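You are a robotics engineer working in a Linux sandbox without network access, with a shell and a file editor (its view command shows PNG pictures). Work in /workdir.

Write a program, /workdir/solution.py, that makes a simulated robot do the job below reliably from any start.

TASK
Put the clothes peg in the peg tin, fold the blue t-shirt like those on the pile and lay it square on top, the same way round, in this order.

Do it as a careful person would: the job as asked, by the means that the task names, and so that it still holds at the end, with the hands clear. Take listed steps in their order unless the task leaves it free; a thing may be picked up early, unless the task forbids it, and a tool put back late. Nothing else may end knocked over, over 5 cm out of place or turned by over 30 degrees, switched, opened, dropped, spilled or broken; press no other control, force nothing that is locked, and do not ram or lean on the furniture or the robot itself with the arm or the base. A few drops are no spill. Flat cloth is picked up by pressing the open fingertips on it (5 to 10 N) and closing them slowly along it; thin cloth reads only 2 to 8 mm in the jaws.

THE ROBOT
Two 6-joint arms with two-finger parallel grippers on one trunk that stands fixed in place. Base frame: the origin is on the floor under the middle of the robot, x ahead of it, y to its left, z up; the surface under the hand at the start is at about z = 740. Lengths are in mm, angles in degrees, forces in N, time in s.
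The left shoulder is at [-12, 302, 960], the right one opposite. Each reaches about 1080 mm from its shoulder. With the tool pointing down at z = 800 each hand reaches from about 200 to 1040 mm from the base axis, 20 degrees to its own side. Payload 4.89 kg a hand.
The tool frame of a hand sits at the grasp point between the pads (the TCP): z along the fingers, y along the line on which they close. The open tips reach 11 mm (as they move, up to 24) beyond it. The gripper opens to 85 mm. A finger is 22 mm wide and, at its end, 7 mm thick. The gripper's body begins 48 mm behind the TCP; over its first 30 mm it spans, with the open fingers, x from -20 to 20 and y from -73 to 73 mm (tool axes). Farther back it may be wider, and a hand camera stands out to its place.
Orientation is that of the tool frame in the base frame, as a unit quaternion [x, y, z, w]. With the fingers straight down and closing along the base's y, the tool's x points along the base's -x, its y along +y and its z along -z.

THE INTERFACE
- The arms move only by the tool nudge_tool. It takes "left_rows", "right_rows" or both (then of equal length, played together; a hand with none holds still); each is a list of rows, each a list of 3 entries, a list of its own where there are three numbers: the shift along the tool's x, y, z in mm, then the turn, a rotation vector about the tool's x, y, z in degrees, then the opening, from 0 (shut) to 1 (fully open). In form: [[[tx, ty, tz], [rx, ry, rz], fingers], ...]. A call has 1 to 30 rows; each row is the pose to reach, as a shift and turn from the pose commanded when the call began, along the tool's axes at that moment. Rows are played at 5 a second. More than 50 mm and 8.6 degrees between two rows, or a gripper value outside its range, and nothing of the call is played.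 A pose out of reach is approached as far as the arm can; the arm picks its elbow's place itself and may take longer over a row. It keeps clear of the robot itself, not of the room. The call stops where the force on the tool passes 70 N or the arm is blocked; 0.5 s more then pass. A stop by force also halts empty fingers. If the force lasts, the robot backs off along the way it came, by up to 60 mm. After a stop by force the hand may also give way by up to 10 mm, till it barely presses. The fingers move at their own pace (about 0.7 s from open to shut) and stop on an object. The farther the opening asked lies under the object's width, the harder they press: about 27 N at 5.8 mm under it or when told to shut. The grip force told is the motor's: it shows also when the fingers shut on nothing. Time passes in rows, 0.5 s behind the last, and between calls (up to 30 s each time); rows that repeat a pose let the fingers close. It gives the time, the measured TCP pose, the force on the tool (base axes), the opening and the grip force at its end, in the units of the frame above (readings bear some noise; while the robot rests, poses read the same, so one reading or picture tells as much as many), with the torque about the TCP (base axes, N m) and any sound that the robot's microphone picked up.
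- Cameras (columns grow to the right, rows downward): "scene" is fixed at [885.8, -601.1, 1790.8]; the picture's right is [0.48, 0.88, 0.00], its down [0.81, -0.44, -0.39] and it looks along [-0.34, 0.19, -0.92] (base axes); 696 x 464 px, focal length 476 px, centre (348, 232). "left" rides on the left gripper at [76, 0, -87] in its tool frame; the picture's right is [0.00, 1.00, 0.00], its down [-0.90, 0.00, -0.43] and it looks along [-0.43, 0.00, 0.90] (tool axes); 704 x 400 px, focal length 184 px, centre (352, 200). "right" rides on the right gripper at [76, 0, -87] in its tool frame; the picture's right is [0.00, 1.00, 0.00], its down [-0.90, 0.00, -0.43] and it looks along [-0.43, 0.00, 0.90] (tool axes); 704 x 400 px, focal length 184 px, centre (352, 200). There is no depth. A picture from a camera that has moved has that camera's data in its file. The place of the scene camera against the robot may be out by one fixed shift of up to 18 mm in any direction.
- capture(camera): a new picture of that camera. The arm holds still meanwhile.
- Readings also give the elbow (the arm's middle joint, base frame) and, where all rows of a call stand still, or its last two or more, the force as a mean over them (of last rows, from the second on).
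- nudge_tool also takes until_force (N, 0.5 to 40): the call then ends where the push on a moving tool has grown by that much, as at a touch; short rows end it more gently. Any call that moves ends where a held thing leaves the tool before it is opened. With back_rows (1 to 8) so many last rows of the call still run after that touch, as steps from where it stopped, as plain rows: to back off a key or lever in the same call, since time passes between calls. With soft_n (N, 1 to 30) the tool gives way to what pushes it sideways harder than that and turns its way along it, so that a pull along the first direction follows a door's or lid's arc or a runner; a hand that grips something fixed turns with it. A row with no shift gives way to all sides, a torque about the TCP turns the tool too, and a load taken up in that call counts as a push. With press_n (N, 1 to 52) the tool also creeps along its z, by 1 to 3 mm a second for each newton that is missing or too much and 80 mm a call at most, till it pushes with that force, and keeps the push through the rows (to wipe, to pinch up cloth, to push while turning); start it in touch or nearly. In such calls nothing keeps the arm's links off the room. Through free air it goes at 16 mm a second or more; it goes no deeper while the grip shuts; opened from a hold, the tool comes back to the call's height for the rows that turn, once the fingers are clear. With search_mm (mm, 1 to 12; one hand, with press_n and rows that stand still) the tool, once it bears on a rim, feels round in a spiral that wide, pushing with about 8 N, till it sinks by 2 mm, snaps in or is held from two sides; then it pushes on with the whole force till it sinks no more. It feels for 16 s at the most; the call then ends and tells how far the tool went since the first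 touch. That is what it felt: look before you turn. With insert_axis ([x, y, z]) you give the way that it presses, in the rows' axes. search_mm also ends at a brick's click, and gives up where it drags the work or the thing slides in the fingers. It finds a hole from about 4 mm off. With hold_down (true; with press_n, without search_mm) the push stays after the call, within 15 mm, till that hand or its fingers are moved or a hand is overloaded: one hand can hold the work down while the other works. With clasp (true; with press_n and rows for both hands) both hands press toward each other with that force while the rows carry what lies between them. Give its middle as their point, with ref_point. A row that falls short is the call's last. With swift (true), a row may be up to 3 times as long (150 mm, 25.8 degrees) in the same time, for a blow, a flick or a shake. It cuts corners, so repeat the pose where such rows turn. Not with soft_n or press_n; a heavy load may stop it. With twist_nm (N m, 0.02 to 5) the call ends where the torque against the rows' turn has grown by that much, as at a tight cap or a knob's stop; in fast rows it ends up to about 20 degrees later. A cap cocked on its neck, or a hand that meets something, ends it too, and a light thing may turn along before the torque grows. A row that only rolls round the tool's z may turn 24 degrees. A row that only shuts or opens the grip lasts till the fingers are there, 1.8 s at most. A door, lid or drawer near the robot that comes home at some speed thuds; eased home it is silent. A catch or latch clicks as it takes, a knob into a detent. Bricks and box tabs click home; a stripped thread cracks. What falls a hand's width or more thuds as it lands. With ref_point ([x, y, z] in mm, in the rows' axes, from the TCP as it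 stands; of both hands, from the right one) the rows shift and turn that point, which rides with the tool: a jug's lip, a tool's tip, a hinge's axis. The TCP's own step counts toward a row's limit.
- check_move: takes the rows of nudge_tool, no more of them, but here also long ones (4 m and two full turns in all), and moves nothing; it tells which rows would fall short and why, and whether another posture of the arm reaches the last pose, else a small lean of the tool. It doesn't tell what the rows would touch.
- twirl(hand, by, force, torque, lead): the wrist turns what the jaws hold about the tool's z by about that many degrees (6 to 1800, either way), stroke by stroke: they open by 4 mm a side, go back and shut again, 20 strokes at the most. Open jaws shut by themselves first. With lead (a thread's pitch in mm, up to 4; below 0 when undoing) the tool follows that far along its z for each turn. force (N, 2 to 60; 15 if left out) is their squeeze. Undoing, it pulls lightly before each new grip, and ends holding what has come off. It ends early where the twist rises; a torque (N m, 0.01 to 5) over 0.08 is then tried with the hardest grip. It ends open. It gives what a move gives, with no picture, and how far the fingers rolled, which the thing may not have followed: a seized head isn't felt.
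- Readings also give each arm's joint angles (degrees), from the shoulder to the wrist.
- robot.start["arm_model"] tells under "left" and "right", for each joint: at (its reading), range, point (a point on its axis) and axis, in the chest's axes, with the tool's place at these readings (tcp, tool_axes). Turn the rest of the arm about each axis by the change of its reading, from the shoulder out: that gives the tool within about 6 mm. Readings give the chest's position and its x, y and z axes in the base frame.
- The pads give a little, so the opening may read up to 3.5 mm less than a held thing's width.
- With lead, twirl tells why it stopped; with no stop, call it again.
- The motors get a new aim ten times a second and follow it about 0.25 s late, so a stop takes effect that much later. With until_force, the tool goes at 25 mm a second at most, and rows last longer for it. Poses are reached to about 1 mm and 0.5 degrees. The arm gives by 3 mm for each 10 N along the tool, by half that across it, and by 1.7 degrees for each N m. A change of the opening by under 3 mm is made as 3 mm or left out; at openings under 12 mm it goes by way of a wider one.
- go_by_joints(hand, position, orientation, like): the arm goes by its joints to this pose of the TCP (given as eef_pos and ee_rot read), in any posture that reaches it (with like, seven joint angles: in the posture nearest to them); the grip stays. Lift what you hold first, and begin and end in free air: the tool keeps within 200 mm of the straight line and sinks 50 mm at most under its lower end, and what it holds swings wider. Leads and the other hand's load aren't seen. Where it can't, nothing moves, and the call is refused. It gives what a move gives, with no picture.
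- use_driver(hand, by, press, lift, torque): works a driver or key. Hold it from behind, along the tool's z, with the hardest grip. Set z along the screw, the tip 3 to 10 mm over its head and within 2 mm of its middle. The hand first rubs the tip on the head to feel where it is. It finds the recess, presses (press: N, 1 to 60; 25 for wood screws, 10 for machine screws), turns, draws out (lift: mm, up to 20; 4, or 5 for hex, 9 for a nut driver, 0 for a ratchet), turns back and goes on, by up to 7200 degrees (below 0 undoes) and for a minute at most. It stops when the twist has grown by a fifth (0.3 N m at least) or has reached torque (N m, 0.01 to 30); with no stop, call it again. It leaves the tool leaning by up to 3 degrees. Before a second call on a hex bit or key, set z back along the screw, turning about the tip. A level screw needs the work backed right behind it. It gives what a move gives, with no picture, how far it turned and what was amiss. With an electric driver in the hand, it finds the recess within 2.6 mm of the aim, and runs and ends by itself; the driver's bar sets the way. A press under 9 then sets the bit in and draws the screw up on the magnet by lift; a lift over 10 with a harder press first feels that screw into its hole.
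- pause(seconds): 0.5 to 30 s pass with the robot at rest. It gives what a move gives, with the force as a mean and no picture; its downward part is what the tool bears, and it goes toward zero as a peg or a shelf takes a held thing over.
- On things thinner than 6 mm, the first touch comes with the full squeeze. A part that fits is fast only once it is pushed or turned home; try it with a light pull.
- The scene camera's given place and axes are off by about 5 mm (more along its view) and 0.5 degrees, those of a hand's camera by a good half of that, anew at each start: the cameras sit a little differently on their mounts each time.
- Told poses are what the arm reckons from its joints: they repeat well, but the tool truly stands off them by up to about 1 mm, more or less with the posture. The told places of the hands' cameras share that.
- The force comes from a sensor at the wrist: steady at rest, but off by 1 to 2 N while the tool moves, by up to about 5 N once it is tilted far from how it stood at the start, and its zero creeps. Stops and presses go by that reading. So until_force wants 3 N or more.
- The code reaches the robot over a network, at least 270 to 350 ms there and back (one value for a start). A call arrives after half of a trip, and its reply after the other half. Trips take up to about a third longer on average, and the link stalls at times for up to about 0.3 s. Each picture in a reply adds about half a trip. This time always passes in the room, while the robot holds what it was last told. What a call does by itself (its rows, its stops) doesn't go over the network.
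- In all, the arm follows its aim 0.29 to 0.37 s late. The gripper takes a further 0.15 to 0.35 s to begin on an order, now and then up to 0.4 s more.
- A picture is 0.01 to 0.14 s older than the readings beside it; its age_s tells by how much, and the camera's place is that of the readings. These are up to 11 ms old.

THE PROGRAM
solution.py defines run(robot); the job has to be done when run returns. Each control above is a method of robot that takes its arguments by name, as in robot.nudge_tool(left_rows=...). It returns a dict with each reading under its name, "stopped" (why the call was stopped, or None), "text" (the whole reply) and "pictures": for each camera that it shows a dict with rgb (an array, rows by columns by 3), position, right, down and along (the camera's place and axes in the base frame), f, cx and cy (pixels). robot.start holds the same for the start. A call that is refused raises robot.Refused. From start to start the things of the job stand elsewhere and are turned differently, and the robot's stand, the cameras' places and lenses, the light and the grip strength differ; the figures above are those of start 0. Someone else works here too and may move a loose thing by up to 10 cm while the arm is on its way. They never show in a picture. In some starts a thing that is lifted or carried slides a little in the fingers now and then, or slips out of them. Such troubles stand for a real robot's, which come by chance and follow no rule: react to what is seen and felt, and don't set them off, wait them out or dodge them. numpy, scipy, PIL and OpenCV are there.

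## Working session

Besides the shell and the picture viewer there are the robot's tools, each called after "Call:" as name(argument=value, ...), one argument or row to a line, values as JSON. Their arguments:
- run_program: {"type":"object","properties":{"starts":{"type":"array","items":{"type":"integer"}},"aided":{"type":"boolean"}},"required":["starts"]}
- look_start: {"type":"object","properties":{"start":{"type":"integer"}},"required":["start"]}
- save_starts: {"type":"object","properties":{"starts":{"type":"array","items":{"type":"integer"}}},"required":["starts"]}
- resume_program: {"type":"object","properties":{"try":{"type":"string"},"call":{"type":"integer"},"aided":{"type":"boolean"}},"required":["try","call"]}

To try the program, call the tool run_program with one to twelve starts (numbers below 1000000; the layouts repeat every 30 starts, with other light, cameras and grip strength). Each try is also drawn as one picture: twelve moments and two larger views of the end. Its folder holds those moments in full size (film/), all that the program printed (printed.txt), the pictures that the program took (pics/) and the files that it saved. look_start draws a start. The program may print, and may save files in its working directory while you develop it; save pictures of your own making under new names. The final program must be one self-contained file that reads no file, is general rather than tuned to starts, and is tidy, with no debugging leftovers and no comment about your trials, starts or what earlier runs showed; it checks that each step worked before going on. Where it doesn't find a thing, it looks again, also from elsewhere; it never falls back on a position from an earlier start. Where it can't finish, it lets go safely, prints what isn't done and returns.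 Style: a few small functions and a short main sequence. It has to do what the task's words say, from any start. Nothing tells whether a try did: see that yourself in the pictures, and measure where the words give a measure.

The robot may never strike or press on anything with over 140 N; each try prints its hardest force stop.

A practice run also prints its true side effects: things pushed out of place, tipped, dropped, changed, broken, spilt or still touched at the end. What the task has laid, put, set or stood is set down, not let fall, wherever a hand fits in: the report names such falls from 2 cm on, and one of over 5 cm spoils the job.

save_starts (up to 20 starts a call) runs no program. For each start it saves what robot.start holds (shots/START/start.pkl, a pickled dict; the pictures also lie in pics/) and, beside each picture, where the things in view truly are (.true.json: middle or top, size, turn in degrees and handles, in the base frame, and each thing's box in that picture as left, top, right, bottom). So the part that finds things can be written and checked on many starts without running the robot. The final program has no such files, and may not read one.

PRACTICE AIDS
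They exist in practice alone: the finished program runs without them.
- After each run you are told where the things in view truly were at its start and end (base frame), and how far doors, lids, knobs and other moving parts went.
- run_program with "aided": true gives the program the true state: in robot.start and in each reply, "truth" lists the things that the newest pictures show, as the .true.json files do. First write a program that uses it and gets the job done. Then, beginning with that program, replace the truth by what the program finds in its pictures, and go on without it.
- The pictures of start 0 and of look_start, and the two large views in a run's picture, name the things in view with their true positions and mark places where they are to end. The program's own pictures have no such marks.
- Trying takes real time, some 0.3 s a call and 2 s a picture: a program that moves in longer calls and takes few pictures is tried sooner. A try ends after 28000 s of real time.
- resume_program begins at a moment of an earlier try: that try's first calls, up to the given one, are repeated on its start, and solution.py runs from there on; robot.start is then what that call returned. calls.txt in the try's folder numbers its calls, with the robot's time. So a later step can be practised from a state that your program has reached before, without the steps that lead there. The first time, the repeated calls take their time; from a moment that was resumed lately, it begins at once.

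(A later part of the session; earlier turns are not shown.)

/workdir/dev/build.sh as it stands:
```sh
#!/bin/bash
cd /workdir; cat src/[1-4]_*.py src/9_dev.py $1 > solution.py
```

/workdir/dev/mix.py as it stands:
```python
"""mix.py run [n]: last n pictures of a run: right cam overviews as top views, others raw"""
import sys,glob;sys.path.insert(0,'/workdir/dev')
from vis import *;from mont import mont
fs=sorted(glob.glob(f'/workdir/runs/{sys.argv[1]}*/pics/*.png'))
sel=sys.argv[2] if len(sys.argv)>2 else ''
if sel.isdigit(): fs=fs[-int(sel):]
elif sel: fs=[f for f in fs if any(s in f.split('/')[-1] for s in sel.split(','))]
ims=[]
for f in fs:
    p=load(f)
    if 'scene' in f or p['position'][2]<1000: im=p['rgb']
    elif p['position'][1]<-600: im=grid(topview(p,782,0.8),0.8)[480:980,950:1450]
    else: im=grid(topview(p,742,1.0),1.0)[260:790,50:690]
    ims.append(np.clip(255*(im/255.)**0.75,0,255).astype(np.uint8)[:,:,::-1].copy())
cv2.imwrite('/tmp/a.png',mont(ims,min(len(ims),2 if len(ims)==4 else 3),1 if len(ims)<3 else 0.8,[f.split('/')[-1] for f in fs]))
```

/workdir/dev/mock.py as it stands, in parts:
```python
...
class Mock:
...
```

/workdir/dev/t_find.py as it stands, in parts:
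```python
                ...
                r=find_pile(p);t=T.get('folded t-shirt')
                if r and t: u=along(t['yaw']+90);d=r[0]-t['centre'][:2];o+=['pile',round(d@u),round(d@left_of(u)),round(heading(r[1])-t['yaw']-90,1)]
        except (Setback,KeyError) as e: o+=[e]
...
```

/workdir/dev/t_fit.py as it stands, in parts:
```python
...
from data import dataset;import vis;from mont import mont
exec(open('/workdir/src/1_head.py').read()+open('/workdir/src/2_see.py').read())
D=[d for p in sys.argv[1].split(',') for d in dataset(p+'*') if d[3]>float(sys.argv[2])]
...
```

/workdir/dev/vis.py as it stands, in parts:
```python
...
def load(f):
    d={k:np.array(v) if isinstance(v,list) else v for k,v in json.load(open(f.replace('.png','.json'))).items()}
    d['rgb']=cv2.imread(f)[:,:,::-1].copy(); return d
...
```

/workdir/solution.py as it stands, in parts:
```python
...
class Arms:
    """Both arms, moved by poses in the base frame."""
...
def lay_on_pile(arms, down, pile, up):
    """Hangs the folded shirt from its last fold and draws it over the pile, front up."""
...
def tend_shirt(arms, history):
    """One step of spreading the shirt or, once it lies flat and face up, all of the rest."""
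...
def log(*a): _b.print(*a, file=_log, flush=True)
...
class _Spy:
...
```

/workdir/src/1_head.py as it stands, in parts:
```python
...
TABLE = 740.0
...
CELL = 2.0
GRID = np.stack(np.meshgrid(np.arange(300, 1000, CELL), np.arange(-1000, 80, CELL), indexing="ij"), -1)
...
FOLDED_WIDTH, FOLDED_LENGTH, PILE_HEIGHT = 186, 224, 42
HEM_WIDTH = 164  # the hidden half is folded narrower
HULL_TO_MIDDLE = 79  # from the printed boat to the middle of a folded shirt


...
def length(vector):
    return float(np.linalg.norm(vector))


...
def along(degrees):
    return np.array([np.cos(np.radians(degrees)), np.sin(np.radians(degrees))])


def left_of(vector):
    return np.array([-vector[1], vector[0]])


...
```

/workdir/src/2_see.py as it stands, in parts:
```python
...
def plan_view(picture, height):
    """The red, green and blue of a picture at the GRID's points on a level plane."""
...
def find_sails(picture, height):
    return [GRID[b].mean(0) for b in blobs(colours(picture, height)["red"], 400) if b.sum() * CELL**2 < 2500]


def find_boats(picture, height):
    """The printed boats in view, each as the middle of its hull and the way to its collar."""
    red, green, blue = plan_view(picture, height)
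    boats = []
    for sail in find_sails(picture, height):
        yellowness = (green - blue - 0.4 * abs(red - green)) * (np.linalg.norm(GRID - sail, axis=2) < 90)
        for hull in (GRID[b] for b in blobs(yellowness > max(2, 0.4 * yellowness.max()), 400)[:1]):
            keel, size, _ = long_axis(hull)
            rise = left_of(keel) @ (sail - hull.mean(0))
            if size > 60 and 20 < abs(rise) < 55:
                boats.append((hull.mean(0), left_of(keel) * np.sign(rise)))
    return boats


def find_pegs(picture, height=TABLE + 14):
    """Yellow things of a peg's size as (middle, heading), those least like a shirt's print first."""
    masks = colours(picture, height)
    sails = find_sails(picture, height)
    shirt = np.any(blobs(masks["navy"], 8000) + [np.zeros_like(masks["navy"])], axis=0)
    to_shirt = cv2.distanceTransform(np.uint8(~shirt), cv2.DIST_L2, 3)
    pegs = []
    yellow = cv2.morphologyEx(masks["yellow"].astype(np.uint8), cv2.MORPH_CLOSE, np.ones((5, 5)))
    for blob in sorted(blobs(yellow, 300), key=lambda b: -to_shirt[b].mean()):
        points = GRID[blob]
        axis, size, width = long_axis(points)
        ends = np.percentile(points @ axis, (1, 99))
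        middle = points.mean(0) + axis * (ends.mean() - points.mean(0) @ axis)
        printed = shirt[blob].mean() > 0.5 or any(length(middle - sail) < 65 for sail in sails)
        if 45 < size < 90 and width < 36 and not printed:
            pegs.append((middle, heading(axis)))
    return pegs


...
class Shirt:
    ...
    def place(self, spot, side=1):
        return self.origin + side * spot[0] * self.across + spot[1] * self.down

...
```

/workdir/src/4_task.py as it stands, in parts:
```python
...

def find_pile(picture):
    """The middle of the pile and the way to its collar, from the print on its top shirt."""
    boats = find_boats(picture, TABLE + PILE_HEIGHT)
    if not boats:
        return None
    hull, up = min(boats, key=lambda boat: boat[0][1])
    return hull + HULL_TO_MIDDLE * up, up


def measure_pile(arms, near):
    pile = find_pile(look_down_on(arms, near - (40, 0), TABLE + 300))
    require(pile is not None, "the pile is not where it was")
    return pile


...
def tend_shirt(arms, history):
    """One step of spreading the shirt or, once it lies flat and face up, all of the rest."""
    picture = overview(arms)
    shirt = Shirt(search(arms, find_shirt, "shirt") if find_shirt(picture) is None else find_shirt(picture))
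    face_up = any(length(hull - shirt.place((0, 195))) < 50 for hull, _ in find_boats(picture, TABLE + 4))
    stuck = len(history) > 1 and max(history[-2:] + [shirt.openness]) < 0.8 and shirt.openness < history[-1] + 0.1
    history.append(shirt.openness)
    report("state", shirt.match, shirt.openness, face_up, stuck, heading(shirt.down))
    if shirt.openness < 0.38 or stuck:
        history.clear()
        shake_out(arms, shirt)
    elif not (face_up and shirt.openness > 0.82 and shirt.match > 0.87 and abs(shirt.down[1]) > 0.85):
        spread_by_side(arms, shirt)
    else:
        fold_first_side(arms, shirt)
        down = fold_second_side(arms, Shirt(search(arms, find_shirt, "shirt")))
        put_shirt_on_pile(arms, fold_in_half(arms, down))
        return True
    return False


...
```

View /tmp/a.png

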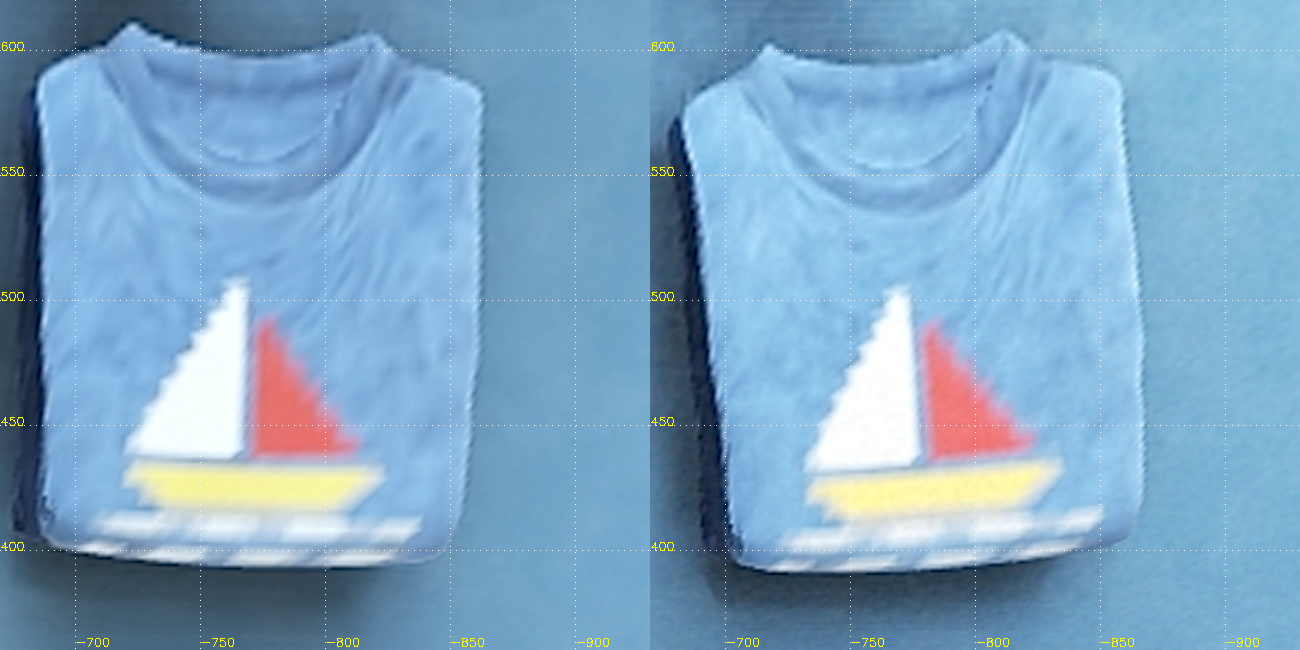

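```bash
cd /workdir && python - <<'E'
s=open('src/2_see.py').read()
a=s.index('def find_boats(');b=s.index('def find_pegs')
s=s[:a]+'''def match_boat(red, sail, angle):
    """How well the printed boat fits round its red sail at that heading, and its shirt's middle."""
    axes = np.array([left_of(along(angle)), along(angle)])
    spots = sail + (np.dstack(np.meshgrid(np.arange(-55, 91), np.arange(-54, 76)))) @ axes
    cells = np.float32((spots - GRID[0, 0]) / CELL)
    stamp = np.zeros((110, 126), np.float32)
    for shape in BOAT:
        cv2.fillConvexPoly(stamp, np.int32(shape) + (63, 92), 1)
    fits = cv2.matchTemplate(cv2.remap(red, cells[..., 1], cells[..., 0], cv2.INTER_LINEAR), stamp, cv2.TM_CCOEFF_NORMED)
    _, fit, _, (column, row) = cv2.minMaxLoc(fits)
    return fit, angle, spots[row + 92, column + 63]


def find_pile(picture, height=TABLE + PILE_HEIGHT):
    """The middle of the pile and the way to its collar, from the print on its top shirt."""
    red = plan_view(picture, height)[0]
    for sail in sorted(find_sails(picture, height), key=lambda sail: sail[1]):
        rough = max(match_boat(red, sail, angle)[:2] for angle in range(0, 360, 6))[1]
        fit, angle, middle = max(match_boat(red, sail, rough + turn) for turn in np.arange(-4, 4.1, 0.5))
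        if fit > 0.7:
            return middle, along(angle)
    return None


'''+s[b:]
open('src/2_see.py','w').write(s)
s=open('src/1_head.py').read()
s=s.replace('''HULL_TO_MIDDLE = 79  # from the printed boat to the middle of a folded shirt
''','''# The sails and hull printed on a folded shirt, as (to the left, toward the collar) from its middle.
BOAT = ([(4, 7), (51, -65), (3, -65)], [(-2, -8), (-2, -65), (-45, -65)],
        [(52, -68), (-52, -68), (-38, -86), (38, -86)])
''')
open('src/1_head.py','w').write(s)
s=open('src/4_task.py').read()
a=s.index('def find_pile(');b=s.index('def measure_pile')
s=s[:a]+s[b:]
s=s.replace('any(length(hull - shirt.place((0, 195))) < 50 for hull, _ in find_boats(picture, TABLE + 4))','any(length(sail - shirt.place((0, 165))) < 60 for sail in find_sails(picture, TABLE + 4))')
open('src/4_task.py','w').write(s)
E
sed -i 's/        if fit > 0.7:/        globals()["FIT"]=fit\n        if fit > 0.7:/' src/2_see.py; sed -i "s/o+=\['pile',/o+=['pile',round(FIT,2),/" dev/t_find.py; python dev/t_find.py 2>&1 | sed 's/ l \[.*pile/ pile/; s/tin.*//'; sed -i '/globals()\["FIT"\]/d' src/2_see.py
```

```text
numpy/_core/_methods.py:134: RuntimeWarning: overflow encountered in reduce
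  ret = umr_sum(arr, axis, dtype, out, keepdims, where=where)
0 pile 0.86 -2 4 0.5
1 pile 0.84 -3 1 -0.5
2 pile 0.87 -1 3 0.5
3 pile 0.85 -3 15 1.5
4 pile 0.82 -4 0 2.0
5 l [([3.0, -0.0], 1)] r []
6 pile 0.82 0 2 0.5
7 pile 0.71 -4 1 1.0
8 pile 0.86 0 -3 0.5
9 pile 0.86 -3 8 1.5
10 l [([-1.0, -4.0], 1)] r [([-2.0, -7.0], -2)]
11 pile 0.79 -11 3 2.5
12 l [([-1.0, -4.0], 1)] r [([-6.0, -3.0], -2)]
13 pile 0.78 5 11 2.0
14 pile 0.86 -5 6 1.5
15 pile 0.77 -7 -2 -1.0
16 pile 0.86 0 4 2.0
17 pile 0.84 -3 7 2.0
18 pile 0.87 0 6 0.5
19 l [([-2.0, 1.0], 0)] r []
20 pile 0.83 1 6 1.5
21 pile 0.86 -2 7 1.0
22 pile 0.84 -3 13 3.0
23 pile 0.81 -2 6 1.0
24 l [([-1.0, -0.0], 0)] r [([-7.0, 4.0], -2)]
25 pile 0.85 1 11 1.5
26 pile 0.86 1 9 1.0
27 pile 0.84 3 -2 -1.0
28 pile 0.75 -14 -2 -1.5
29 pile 0.86 -8 13 2.5
0 013_right.png [ 544. -279. 1301.] pile 0.83 -3 4 1.0 
1 013_right.png [ 548. -278. 1300.] pile 0.82 4 9 1.0 
10 013_right.png [ 541. -282. 1301.] 
13 013_right.png [ 546. -279. 1300.] pile 0.78 8 18 2.0 
14 013_right.png [ 546. -278. 1300.] pile 0.86 -2 8 1.5 
18 013_right.png [ 544. -278. 1300.] pile 0.86 3 8 1.5 
2 013_right.png [ 542. -282. 1301.] pile 0.87 0 7 1.0 
3 013_right.png [ 546. -281. 1301.] pile 0.86 2 22 1.5 
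4 013_right.png [ 545. -280. 1301.] pile 0.82 -5 -1 2.0 
5 013_right.png [ 546. -280. 1302.] pile 0.81 5 10 1.5 
6 013_right.png [ 541. -281. 1302.] pile 0.81 7 13 2.0 
7 013_right.png [ 543. -280. 1300.] pile 0.86 6 17 1.5 
```

```bash
cd /workdir && for r in 009 012 013 014 015 016; do echo $r $(ls runs/${r}_start18/pics | grep png); done; python dev/mix.py 014 right; cp /tmp/a.png /tmp/b.png
```

```text
009 033_right.png 046_right.png 047_scene.png 060_right.png 061_scene.png
012 067_scene.png 069_scene.png 073_right.png
013
014 067_scene.png 073_right.png 082_right.png 089_scene.png 093_right.png
015 098_left.png 099_scene.png 102_scene.png 103_right.png 107_right.png 108_scene.png
016 108_right.png 115_scene.png 117_scene.png 121_right.pngls: cannot access 'runs/013_start18/pics': No such file or directory
```

View /tmp/b.png

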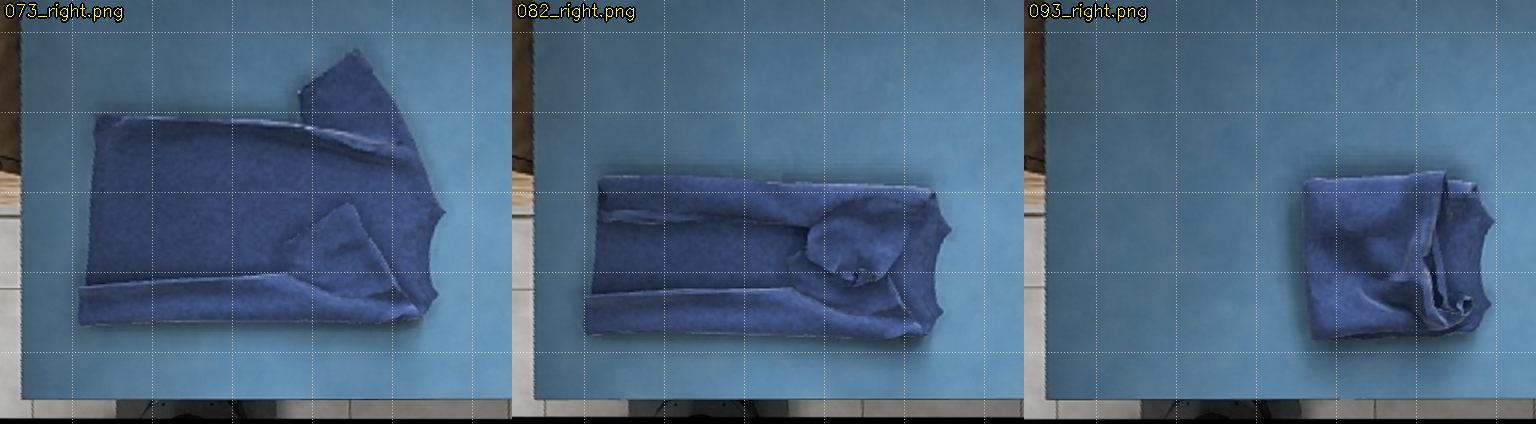

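```bash
cd /workdir && cat > dev/dry.py <<'E'
"""dry run of the steps on recorded pictures"""
import sys,os,inspect,glob,traceback;sys.path.insert(0,'/workdir/dev')
import vis,mock
os.makedirs('/tmp/dry',exist_ok=True);os.chdir('/tmp/dry');open('log.txt','w')
exec(open('/workdir/solution.py').read())
R='/workdir/runs/'
def test(name,pics,f,mirror=False):
    log('=====',name)
    m=mock.Mock(18);q=list(pics)
    def cap(camera):
        p=vis.load(R+(q.pop(0) if len(q)>1 else q[0]))
        if mirror:
            M=np.array([1,-1,1]);p['position']=p['position']*M+[0,-480,0];p['along']=p['along']*M;p['down']=p['down']*M;p['right']=-p['right']*M;p['rgb']=p['rgb'][:,::-1].copy()
        return {'pictures':{camera:p}}
    m.capture=cap
    arms=Arms(_Spy(m))
    try: log('->',f(arms))
    except Exception: log(traceback.format_exc()[-500:])
if __name__=='__main__':
    test('peg',['008_start18/pics/013_right.png','../shots/18/pics/000_right.png','../shots/18/pics/000_left.png']+['../shots/18/pics/000_left.png']*3+['008_start18/pics/013_right.png'],put_peg_in_tin)
    test('heap',['008_start18/pics/013_right.png','008_start18/pics/020_left.png'],lambda a:tend_shirt(a,[]))
    test('side',['009_start18/pics/033_right.png'],lambda a:tend_shirt(a,[]))
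    P=['009_start18/pics/060_right.png','014_start18/pics/073_right.png','014_start18/pics/082_right.png','014_start18/pics/093_right.png','008_start18/pics/013_right.png','008_start18/pics/013_right.png','016_start18/pics/108_right.png','016_start18/pics/108_right.png','016_start18/pics/121_right.png']
    test('fold',P,lambda a:tend_shirt(a,[]))
    test('fold mirrored',P[:3],lambda a:tend_shirt(a,[]),True)
    test('lay mirrored',P[3:4],lambda a:lay_on_pile(a,along(-90),np.array([490,-440]),along(0)),True)
E
dev/build.sh; python dev/dry.py; cut -c1-190 /tmp/dry/log.txt | sed 's/F\[0, 0, 0\] //g; s/\[[0-9]* t=/[/'
```

```text
===== peg
#1 [2] overview<search l [420, 130, 1130, 0, 0, 0] g85.0/0 r [620, -280, 1213, 0, 0, 0] g85.0/0 gap314/262 
#2 cap right [[551, -437, 741], [531, -386, 742], [548, -278, 741], [616, -433, 741]] [559.0, -364.0, 796.0] 0.18 857.0
#3 [6] look_down_on<put_peg_in_tin r [792, -721, 990, 0, 0, 0] g85.0/0 gap587/262 
#4 cap right [[551, -437, 741], [531, -386, 742], [548, -278, 741], [616, -433, 741]] [559.0, -364.0, 796.0] 0.18 857.0
#5 [9] overview<search l [420, 130, 1130, 0, 0, 0] g85.0/0 r [620, -280, 1213, 0, 0, 0] g85.0/0 gap314/262 
#6 cap right [[551, -437, 741], [531, -386, 742], [548, -278, 741], [616, -433, 741]] [559.0, -364.0, 796.0] 0.18 857.0
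#7 cap right [[551, -437, 741], [531, -386, 742], [548, -278, 741], [616, -433, 741]] [559.0, -364.0, 796.0] 0.18 857.0
#8 [12] grasp_peg<put_peg_in_tin r [523, -125, 880, -87, 0, 0] g46.8/0 gap158/115 
#9 cap right [[551, -437, 741], [531, -386, 742], [548, -278, 741], [616, -433, 741]] [559.0, -364.0, 796.0] 0.18 857.0
#10 [14] grasp_peg<put_peg_in_tin r [523, -125, 767, -87, 0, 0] g46.8/0 gap206/97 
#11 [15] grasp_peg<put_peg_in_tin r [523, -125, 767, -87, 0, 0] g4/25 gap206/97 
Traceback (most recent call last):
  File "/workdir/dev/dry.py", line 17, in test
    try: log('->',f(arms))
                  ~^^^^^^
  File "<string>", line 437, in put_peg_in_tin
  File "<string>", line 426, in grasp_peg
  File "<string>", line 43, in require
Setback: the peg was missed

===== heap
#1 [2] overview<tend_shirt l [420, 130, 1130, 0, 0, 0] g85.0/0 r [620, -280, 1213, 0, 0, 0] g85.0/0 gap314/262 
#2 cap right [[551, -437, 741], [531, -386, 742], [548, -278, 741], [616, -433, 741]] [559.0, -364.0, 796.0] 0.18 857.0
R state 0.57 0.19 False False -87.0
#3 [6] pinch<shake_out r [638, -443, 766, -38, 0, 0] g51.0/0 gap464/262 
#4 [8] pinch<shake_out r [638, -443, 766, -38, 0, 0] g4/25 gap464/262 
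#5 [14] shake_out<tend_shirt l [541, -69, 1104, 0, 0, 0] g85.0/0 r [560, -499, 880, -38, 0, 0] g4/25 gap271/222 
#6 [16] shake_out<tend_shirt l [560, -100, 1100, 0, 0, 0] g85.0/0 r [560, -560, 820, -38, 0, 0] g4/25 gap305/231 
File "<string>", line 751, in capture
  File "/workdir/dev/dry.py", line 11, in cap
    p=vis.load(R+(q.pop(0) if len(q)>1 else q[0]))
  File "/workdir/dev/vis.py", line 4, in load
    d={k:np.array(v) if isinstance(v,list) else v for k,v in json.load(open(f.replace('.png','.json'))).items()}
                                                                       ~~~~^^^^^^^^^^^^^^^^^^^^^^^^^^^
FileNotFoundError: [Errno 2] No such file or directory: '/workdir/runs/008_start18/pics/020_left.json'

===== side
#1 [2] overview<tend_shirt l [420, 130, 1130, 0, 0, 0] g85.0/0 r [620, -280, 1213, 0, 0, 0] g85.0/0 gap314/262 
#2 cap right [[551, -437, 741], [531, -386, 742], [548, -278, 741], [616, -433, 741]] [559.0, -364.0, 796.0] 0.18 857.0
R state 0.89 0.59 True False 129.0
#3 [6] pinch<spread_by_side l [424, -38, 766, -31, 0, 0] g46.8/0 r [688, -194, 766, -31, 0, 0] g46.8/0 gap124/130 
#4 [7] pinch<spread_by_side l [424, -38, 766, -31, 0, 0] g4/25 r [688, -194, 766, -31, 0, 0] g4/25 gap124/130 
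#5 [11] carry<spread l [661, -69, 1210, -106, 8, -7] g4/25 r [579, -355, 1210, -106, 0, 0] g4/25 gap157/183 
#6 [13] carry<spread l [674, -26, 1210, -106, 6, -5] g4/25 r [566, -398, 1210, -106, 0, 0] g4/25 gap245/158 as much as was asked
#7 [20] carry<spread l [471, -33, 773, -106, 0, 0] g4/25 r [369, -391, 773, -106, 0, 0] g4/25 gap222/67 
#8 [21] let_go<spread l [471, -33, 773, -106, 0, 0] g34.0/0 r [369, -391, 773, -106, 0, 0] g34.0/0 gap222/67 
#9 [23] let_go<spread l [471, -33, 943, -106, 0, 0] g34.0/0 r [369, -391, 943, -106, 0, 0] g34.0/0 gap222/133 
-> False
===== fold
#1 [2] overview<tend_shirt l [420, 130, 1130, 0, 0, 0] g85.0/0 r [620, -280, 1213, 0, 0, 0] g85.0/0 gap314/262 
#2 cap right [[551, -437, 741], [531, -386, 742], [548, -278, 741], [616, -433, 741]] [559.0, -364.0, 796.0] 0.18 857.0
R state 0.96 0.97 True False 99.0
#3 [7] pinch<fold_first_side l [557, -28, 766, -77, 0, 0] g42.5/0 r [639, -380, 766, -77, 0, 0] g42.5/0 gap212/20 
#4 [8] pinch<fold_first_side l [557, -28, 766, -77, 0, 0] g4/25 r [639, -380, 766, -77, 0, 0] g4/25 gap212/20 
#5 [11] carry<spread l [620, -44, 1140, -90, 0, 0] g4/25 r [620, -396, 1140, -90, 0, 0] g4/25 gap202/157 
#6 [13] carry<spread l [620, -13, 1140, -90, 0, 0] g4/25 r [620, -427, 1140, -90, 0, 0] g4/25 gap264/146 as much as was asked
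#7 [19] carry<spread l [450, -21, 773, -90, 0, 0] g4/25 r [450, -419, 773, -90, 0, 0] g4/25 gap248/99 
#8 [20] let_go<spread l [450, -21, 773, -90, 0, 0] g34.0/0 r [450, -419, 773, -90, 0, 0] g34.0/0 gap248/99 
#9 [22] let_go<spread l [450, -21, 943, -90, 0, 0] g34.0/0 r [450, -419, 943, -90, 0, 0] g34.0/0 gap248/137 
#10 [25] overview<search l [420, 130, 1130, 0, 0, 0] g85.0/0 r [620, -280, 1213, 0, 0, 0] g85.0/0 gap314/262 
#11 cap right [[551, -437, 741], [531, -386, 742], [548, -278, 741], [616, -433, 741]] [559.0, -364.0, 796.0] 0.18 857.0
R first side 85.0 254.0 416.0 0.95 0.81
#12 [30] pinch<fold_second_side l [680, -52, 766, 90, 0, 0] g34.0/0 r [755, -354, 766, -90, 0, 0] g34.0/0 gap104/44 
#13 [31] pinch<fold_second_side l [680, -52, 766, 90, 0, 0] g4/25 r [755, -354, 766, -90, 0, 0] g4/25 gap104/44 
#14 [35] turn_over<fold_second_side l [518, -55, 773, 90, 0, 0] g4/25 r [478, -370, 780, -90, 0, 0] g4/25 gap104/84 
#15 [36] let_go<turn_over l [518, -55, 773, 90, 0, 0] g34.0/0 r [478, -370, 780, -90, 0, 0] g34.0/0 gap104/84 
#16 [38] let_go<turn_over l [518, -55, 943, 90, 0, 0] g34.0/0 r [478, -370, 950, -90, 0, 0] g34.0/0 gap104/118 
#17 [42] overview<fold_in_half l [420, 130, 1130, 0, 0, 0] g85.0/0 r [620, -280, 1213, 0, 0, 0] g85.0/0 gap314/262 
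#18 cap right [[551, -437, 741], [531, -386, 742], [548, -278, 741], [616, -433, 741]] [559.0, -364.0, 796.0] 0.18 857.0
R strip 440.0 [182.0, 186.0, 186.0, 184.0, 186.0, 188.0, 188.0, 190.0] 88.0
#19 [45] pinch<fold_in_half l [447, -19, 766, -7, 0, 0] g38.2/0 r [598, -39, 769, -7, -22, 3] g38.2/0 gap41/31 
#20 [47] pinch<fold_in_half l [447, -19, 766, -7, 0, 0] g4/25 r [598, -39, 769, -7, -22, 3] g4/25 gap41/31 
#21 [53] turn_over<fold_in_half l [432, -425, 788, -7, 3, -7] g4/25 r [584, -416, 788, -7, -22, 3] g4/25 gap47/244 
#22 [54] let_go<turn_over l [432, -425, 788, -7, 3, -7] g34.0/0 r [584, -416, 788, -7, -22, 3] g34.0/0 gap47/244 
#23 [56] let_go<turn_over l [432, -425, 958, -7, 6, -15] g34.0/0 r [584, -416, 958, -7, -22, 3] g34.0/0 gap44/317 
#24 [59] overview<pinch_packet l [420, 130, 1130, 0, 0, 0] g85.0/0 r [620, -280, 1213, 0, 0, 0] g85.0/0 gap314/262 
#25 cap right [[551, -437, 741], [531, -386, 742], [548, -278, 741], [616, -433, 741]] [559.0, -364.0, 796.0] 0.18 857.0
R packet 229.0 [184.0, 196.0, 192.0, 190.0, 192.0, 192.0, 190.0] 93.0
#26 [63] pinch<pinch_packet l [440, -276, 771, 2, 0, 0] g38.2/0 r [593, -270, 774, 2, -22, -1] g38.2/0 gap36/182 
#27 [65] pinch<pinch_packet l [440, -276, 771, 2, 0, 0] g4/25 r [593, -270, 774, 2, -22, -1] g4/25 gap36/182 
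#28 [69] carry<make_room l [424, -45, 776, 0, 18, 0] g4/25 r [576, -45, 776, 0, -18, 0] g4/25 gap69/34 
#29 [70] let_go<make_room l [424, -45, 776, 0, 18, 0] g34.0/0 r [576, -45, 776, 0, -18, 0] g34.0/0 gap69/34 
#30 [72] let_go<make_room l [424, -45, 946, 0, 18, 0] g34.0/0 r [576, -45, 946, 0, -18, 0] g34.0/0 gap69/91 
#31 [74] overview<search l [420, 130, 1130, 0, 0, 0] g85.0/0 r [620, -280, 1213, 0, 0, 0] g85.0/0 gap314/262 
#32 cap right [[551, -437, 741], [531, -386, 742], [548, -278, 741], [616, -433, 741]] [559.0, -364.0, 796.0] 0.18 857.0
#33 [77] look_down_on<measure_pile r [541, -769, 1040, 0, 0, 0] g85.0/0 gap572/262 
#34 cap right [[551, -437, 741], [531, -386, 742], [548, -278, 741], [616, -433, 741]] [559.0, -364.0, 796.0] 0.18 857.0
#35 [84] slide_pile<put_shirt_on_pile r [501, -792, 761, 89, 0, 15] g85.0/0 gap669/262 
#36 [88] slide_pile<put_shirt_on_pile r [494, -546, 761, 89, 0, 15] g85.0/0 gap573/262 
#37 [91] slide_pile<put_shirt_on_pile r [494, -576, 960, 90, 0, 15] g85.0/0 gap533/262 
#38 [94] look_down_on<measure_pile r [531, -440, 1040, 0, 0, 0] g85.0/0 gap418/262 
#39 cap right [[551, -437, 741], [531, -386, 742], [548, -278, 741], [616, -433, 741]] [559.0, -364.0, 796.0] 0.18 857.0
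#40 [96] overview<pinch_packet l [420, 130, 1130, 0, 0, 0] g85.0/0 r [620, -280, 1213, 0, 0, 0] g85.0/0 gap314/262 
#41 cap right [[551, -437, 741], [531, -386, 742], [548, -278, 741], [616, -433, 741]] [559.0, -364.0, 796.0] 0.18 857.0
R packet 236.0 [184.0, 198.0, 198.0, 196.0, 194.0, 194.0, 192.0] 90.0
#42 [100] pinch<pinch_packet l [421, -38, 771, 1, 0, 0] g38.2/0 r [571, -36, 774, 1, -22, 0] g38.2/0 gap39/25 
#43 [102] pinch<pinch_packet l [421, -38, 771, 1, 0, 0] g4/25 r [571, -36, 774, 1, -22, 0] g4/25 gap39/25 
#44 [108] carry<lay_on_pile l [653, -364, 1076, -89, 15, -37] g4/25 r [654, -518, 1076, -89, 0, 18] g4/25 gap94/182 
#45 [113] carry<lay_on_pile l [403, -366, 820, -89, 0, -18] g4/25 r [404, -520, 820, -89, 0, 18] g4/25 gap69/214 
#46 [114] let_go<lay_on_pile l [403, -366, 820, -89, 0, -18] g34.0/0 r [404, -520, 820, -89, 0, 18] g34.0/0 gap69/214 
#47 [116] let_go<lay_on_pile l [403, -366, 990, -89, 0, -18] g34.0/0 r [404, -520, 990, -89, 0, 18] g34.0/0 gap69/323 
#48 [119] check_on_pile<put_shirt_on_pile l [420, 130, 1130, 0, 0, 0] g34.0/0 gap497/262 
#49 [122] look_down_on<check_on_pile r [577, -442, 1140, 0, 0, 0] g34.0/0 gap432/262 
#50 cap right [[551, -437, 741], [531, -386, 742], [548, -278, 741], [616, -433, 741]] [559.0, -364.0, 796.0] 0.18 857.0
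R laid 248.0 [184.0, 190.0, 202.0, 210.0, 208.0, 198.0, 188.0, 190.0] -13.0 7.0 -0.9
#51 [129] slide_pile<put_shirt_on_pile r [503, -418, 761, -90, 0, -15] g85.0/0 gap388/262 
#52 [134] slide_pile<put_shirt_on_pile r [506, -663, 761, -90, 0, -15] g85.0/0 gap577/262 
#53 [136] slide_pile<put_shirt_on_pile r [506, -633, 960, -91, 0, -15] g85.0/0 gap516/262 
#54 [137] check_on_pile<put_shirt_on_pile l [420, 130, 1130, 0, 0, 0] g34.0/0 gap516/262 
#55 [140] look_down_on<check_on_pile r [581, -769, 1140, 0, 0, 0] g85.0/0 gap578/262 
#56 cap right [[551, -437, 741], [531, -386, 742], [548, -278, 741], [616, -433, 741]] [559.0, -364.0, 796.0] 0.18 857.0
R laid 248.0 [184.0, 190.0, 202.0, 210.0, 208.0, 198.0, 188.0, 190.0] -20.0 333.0 0.02
-> True
===== fold mirrored
#1 [2] overview<tend_shirt l [420, 130, 1130, 0, 0, 0] g85.0/0 r [620, -280, 1213, 0, 0, 0] g85.0/0 gap314/262 
#2 cap right [[551, -437, 741], [531, -386, 742], [548, -278, 741], [616, -433, 741]] [559.0, -364.0, 796.0] 0.18 857.0
R state 0.96 0.97 True False -99.0
#3 [7] pinch<fold_first_side l [639, -100, 766, 77, 0, 0] g42.5/0 r [557, -451, 766, 77, 0, 0] g42.5/0 gap211/51 
#4 [8] pinch<fold_first_side l [639, -100, 766, 77, 0, 0] g4/25 r [557, -451, 766, 77, 0, 0] g4/25 gap211/51 
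#5 [11] carry<spread l [620, -69, 1140, 90, 0, 0] g4/25 r [620, -419, 1140, 90, 0, 0] g4/25 gap201/190 
#6 [13] carry<spread l [620, -37, 1140, 90, 0, 0] g4/25 r [620, -451, 1140, 90, 0, 0] g4/25 gap264/165 as much as was asked
#7 [19] carry<spread l [450, -45, 773, 90, 0, 0] g4/25 r [450, -443, 773, 90, 0, 0] g4/25 gap242/116 
#8 [20] let_go<spread l [450, -45, 773, 90, 0, 0] g34.0/0 r [450, -443, 773, 90, 0, 0] g34.0/0 gap242/116 
#9 [22] let_go<spread l [450, -45, 943, 90, 0, 0] g34.0/0 r [450, -443, 943, 90, 0, 0] g34.0/0 gap242/150 
#10 [25] overview<search l [420, 130, 1130, 0, 0, 0] g85.0/0 r [620, -280, 1213, 0, 0, 0] g85.0/0 gap314/262 
#11 cap right [[551, -437, 741], [531, -386, 742], [548, -278, 741], [616, -433, 741]] [559.0, -364.0, 796.0] 0.18 857.0
R first side 80.0 256.0 413.0 0.95 0.81
#12 [29] pinch<fold_second_side l [755, -126, 766, 89, 0, 0] g34.0/0 r [680, -428, 766, 89, 0, 0] g34.0/0 gap164/23 
#13 [31] pinch<fold_second_side l [755, -126, 766, 89, 0, 0] g4/25 r [680, -428, 766, 89, 0, 0] g4/25 gap164/23 
#14 [35] turn_over<fold_second_side l [481, -107, 780, 89, 0, 0] g4/25 r [514, -422, 773, 89, 0, 0] g4/25 gap168/103 
#15 [36] let_go<turn_over l [481, -107, 780, 89, 0, 0] g34.0/0 r [514, -422, 773, 89, 0, 0] g34.0/0 gap168/103 
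#16 [38] let_go<turn_over l [481, -107, 950, 89, 0, 0] g34.0/0 r [514, -422, 943, 89, 0, 0] g34.0/0 gap168/181 
#17 [41] overview<fold_in_half l [420, 130, 1130, 0, 0, 0] g85.0/0 r [620, -280, 1213, 0, 0, 0] g85.0/0 gap314/262 
#18 cap right [[551, -437, 741], [531, -386, 742], [548, -278, 741], [616, -433, 741]] [559.0, -364.0, 796.0] 0.18 857.0
R strip 440.0 [182.0, 186.0, 186.0, 184.0, 186.0, 188.0, 188.0, 190.0] -88.0
#19 [46] pinch<fold_in_half l [447, -461, 770, -13, 33, -7] g38.2/0 r [598, -441, 766, 7, 0, 0] g38.2/0 gap47/287 
#20 [48] pinch<fold_in_half l [447, -461, 770, -13, 33, -7] g4/25 r [598, -441, 766, 7, 0, 0] g4/25 gap47/287 
#21 [53] turn_over<fold_in_half l [432, -55, 788, -13, 33, -7] g4/25 r [584, -64, 788, 7, 0, 0] g4/25 gap53/54 
#22 [54] let_go<turn_over l [432, -55, 788, -13, 33, -7] g34.0/0 r [584, -64, 788, 7, 0, 0] g34.0/0 gap53/54 
#23 [56] let_go<turn_over l [432, -55, 958, -13, 33, -7] g34.0/0 r [584, -64, 958, 7, 0, 0] g34.0/0 gap53/112 
#24 [59] overview<search l [420, 130, 1130, 0, 0, 0] g85.0/0 r [620, -280, 1213, 0, 0, 0] g85.0/0 gap314/262 
#25 cap right [[551, -437, 741], [531, -386, 742], [548, -278, 741], [616, -433, 741]] [559.0, -364.0, 796.0] 0.18 857.0
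#26 [61] look_down_on<search r [576, -600, 1150, 0, 0, 0] g85.0/0 gap534/262 
#27 cap right [[551, -437, 741], [531, -386, 742], [548, -278, 741], [616, -433, 741]] [559.0, -364.0, 796.0] 0.18 857.0
#28 [64] look_down_on<search r [776, -150, 1150, 0, 0, 0] g85.0/0 gap280/210 
#29 cap right [[551, -437, 741], [531, -386, 742], [548, -278, 741], [616, -433, 741]] [559.0, -364.0, 796.0] 0.18 857.0
#30 [68] look_down_on<search r [776, -750, 1150, 0, 0, 0] g85.0/0 gap606/262 
#31 cap right [[551, -437, 741], [531, -386, 742], [548, -278, 741], [616, -433, 741]] [559.0, -364.0, 796.0] 0.18 857.0
#32 [71] look_down_on<search r [526, -150, 1150, 0, 0, 0] g85.0/0 gap170/262 
#33 cap right [[551, -437, 741], [531, -386, 742], [548, -278, 741], [616, -433, 741]] [559.0, -364.0, 796.0] 0.18 857.0
st recent call last):
  File "/workdir/dev/dry.py", line 17, in test
    try: log('->',f(arms))
                  ~^^^^^^
  File "/workdir/dev/dry.py", line 25, in <lambda>
    test('fold mirrored',P[:3],lambda a:tend_shirt(a,[]),True)
                                        ~~~~~~~~~~^^^^^^
  File "<string>", line 685, in tend_shirt
  File "<string>", line 659, in put_shirt_on_pile
  File "<string>", line 405, in search
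  File "<string>", line 43, in require
Setback: the pile is not to be seen

===== lay mirrored
#1 [2] overview<pinch_packet l [420, 130, 1130, 0, 0, 0] g85.0/0 r [620, -280, 1213, 0, 0, 0] g85.0/0 gap314/262 
#2 cap right [[551, -437, 741], [531, -386, 742], [548, -278, 741], [616, -433, 741]] [559.0, -364.0, 796.0] 0.18 857.0
R packet 229.0 [184.0, 196.0, 192.0, 190.0, 192.0, 192.0, 190.0] -93.0
#3 [6] pinch<pinch_packet l [593, -210, 771, -2, 0, 0] g38.2/0 r [440, -204, 774, -2, 22, -1] g38.2/0 gap36/99 
#4 [8] pinch<pinch_packet l [593, -210, 771, -2, 0, 0] g4/25 r [440, -204, 774, -2, 22, -1] g4/25 gap36/99 
#5 [15] carry<lay_on_pile l [643, -343, 1076, 85, 11, -34] g4/25 r [630, -495, 1076, 85, 1, 17] g4/25 gap97/182 
#6 [16] carry<lay_on_pile l [643, -362, 1076, 90, 13, -36] g4/25 r [643, -518, 1076, 90, 0, 18] g4/25 gap108/190 
#7 [21] carry<lay_on_pile l [393, -362, 820, 90, 0, -18] g4/25 r [393, -518, 820, 90, 0, 18] g4/25 gap71/217 
#8 [22] let_go<lay_on_pile l [393, -362, 820, 90, 0, -18] g34.0/0 r [393, -518, 820, 90, 0, 18] g34.0/0 gap71/217 
#9 [24] let_go<lay_on_pile l [393, -362, 990, 90, 0, -18] g34.0/0 r [393, -518, 990, 90, 0, 18] g34.0/0 gap71/326 
-> None
```

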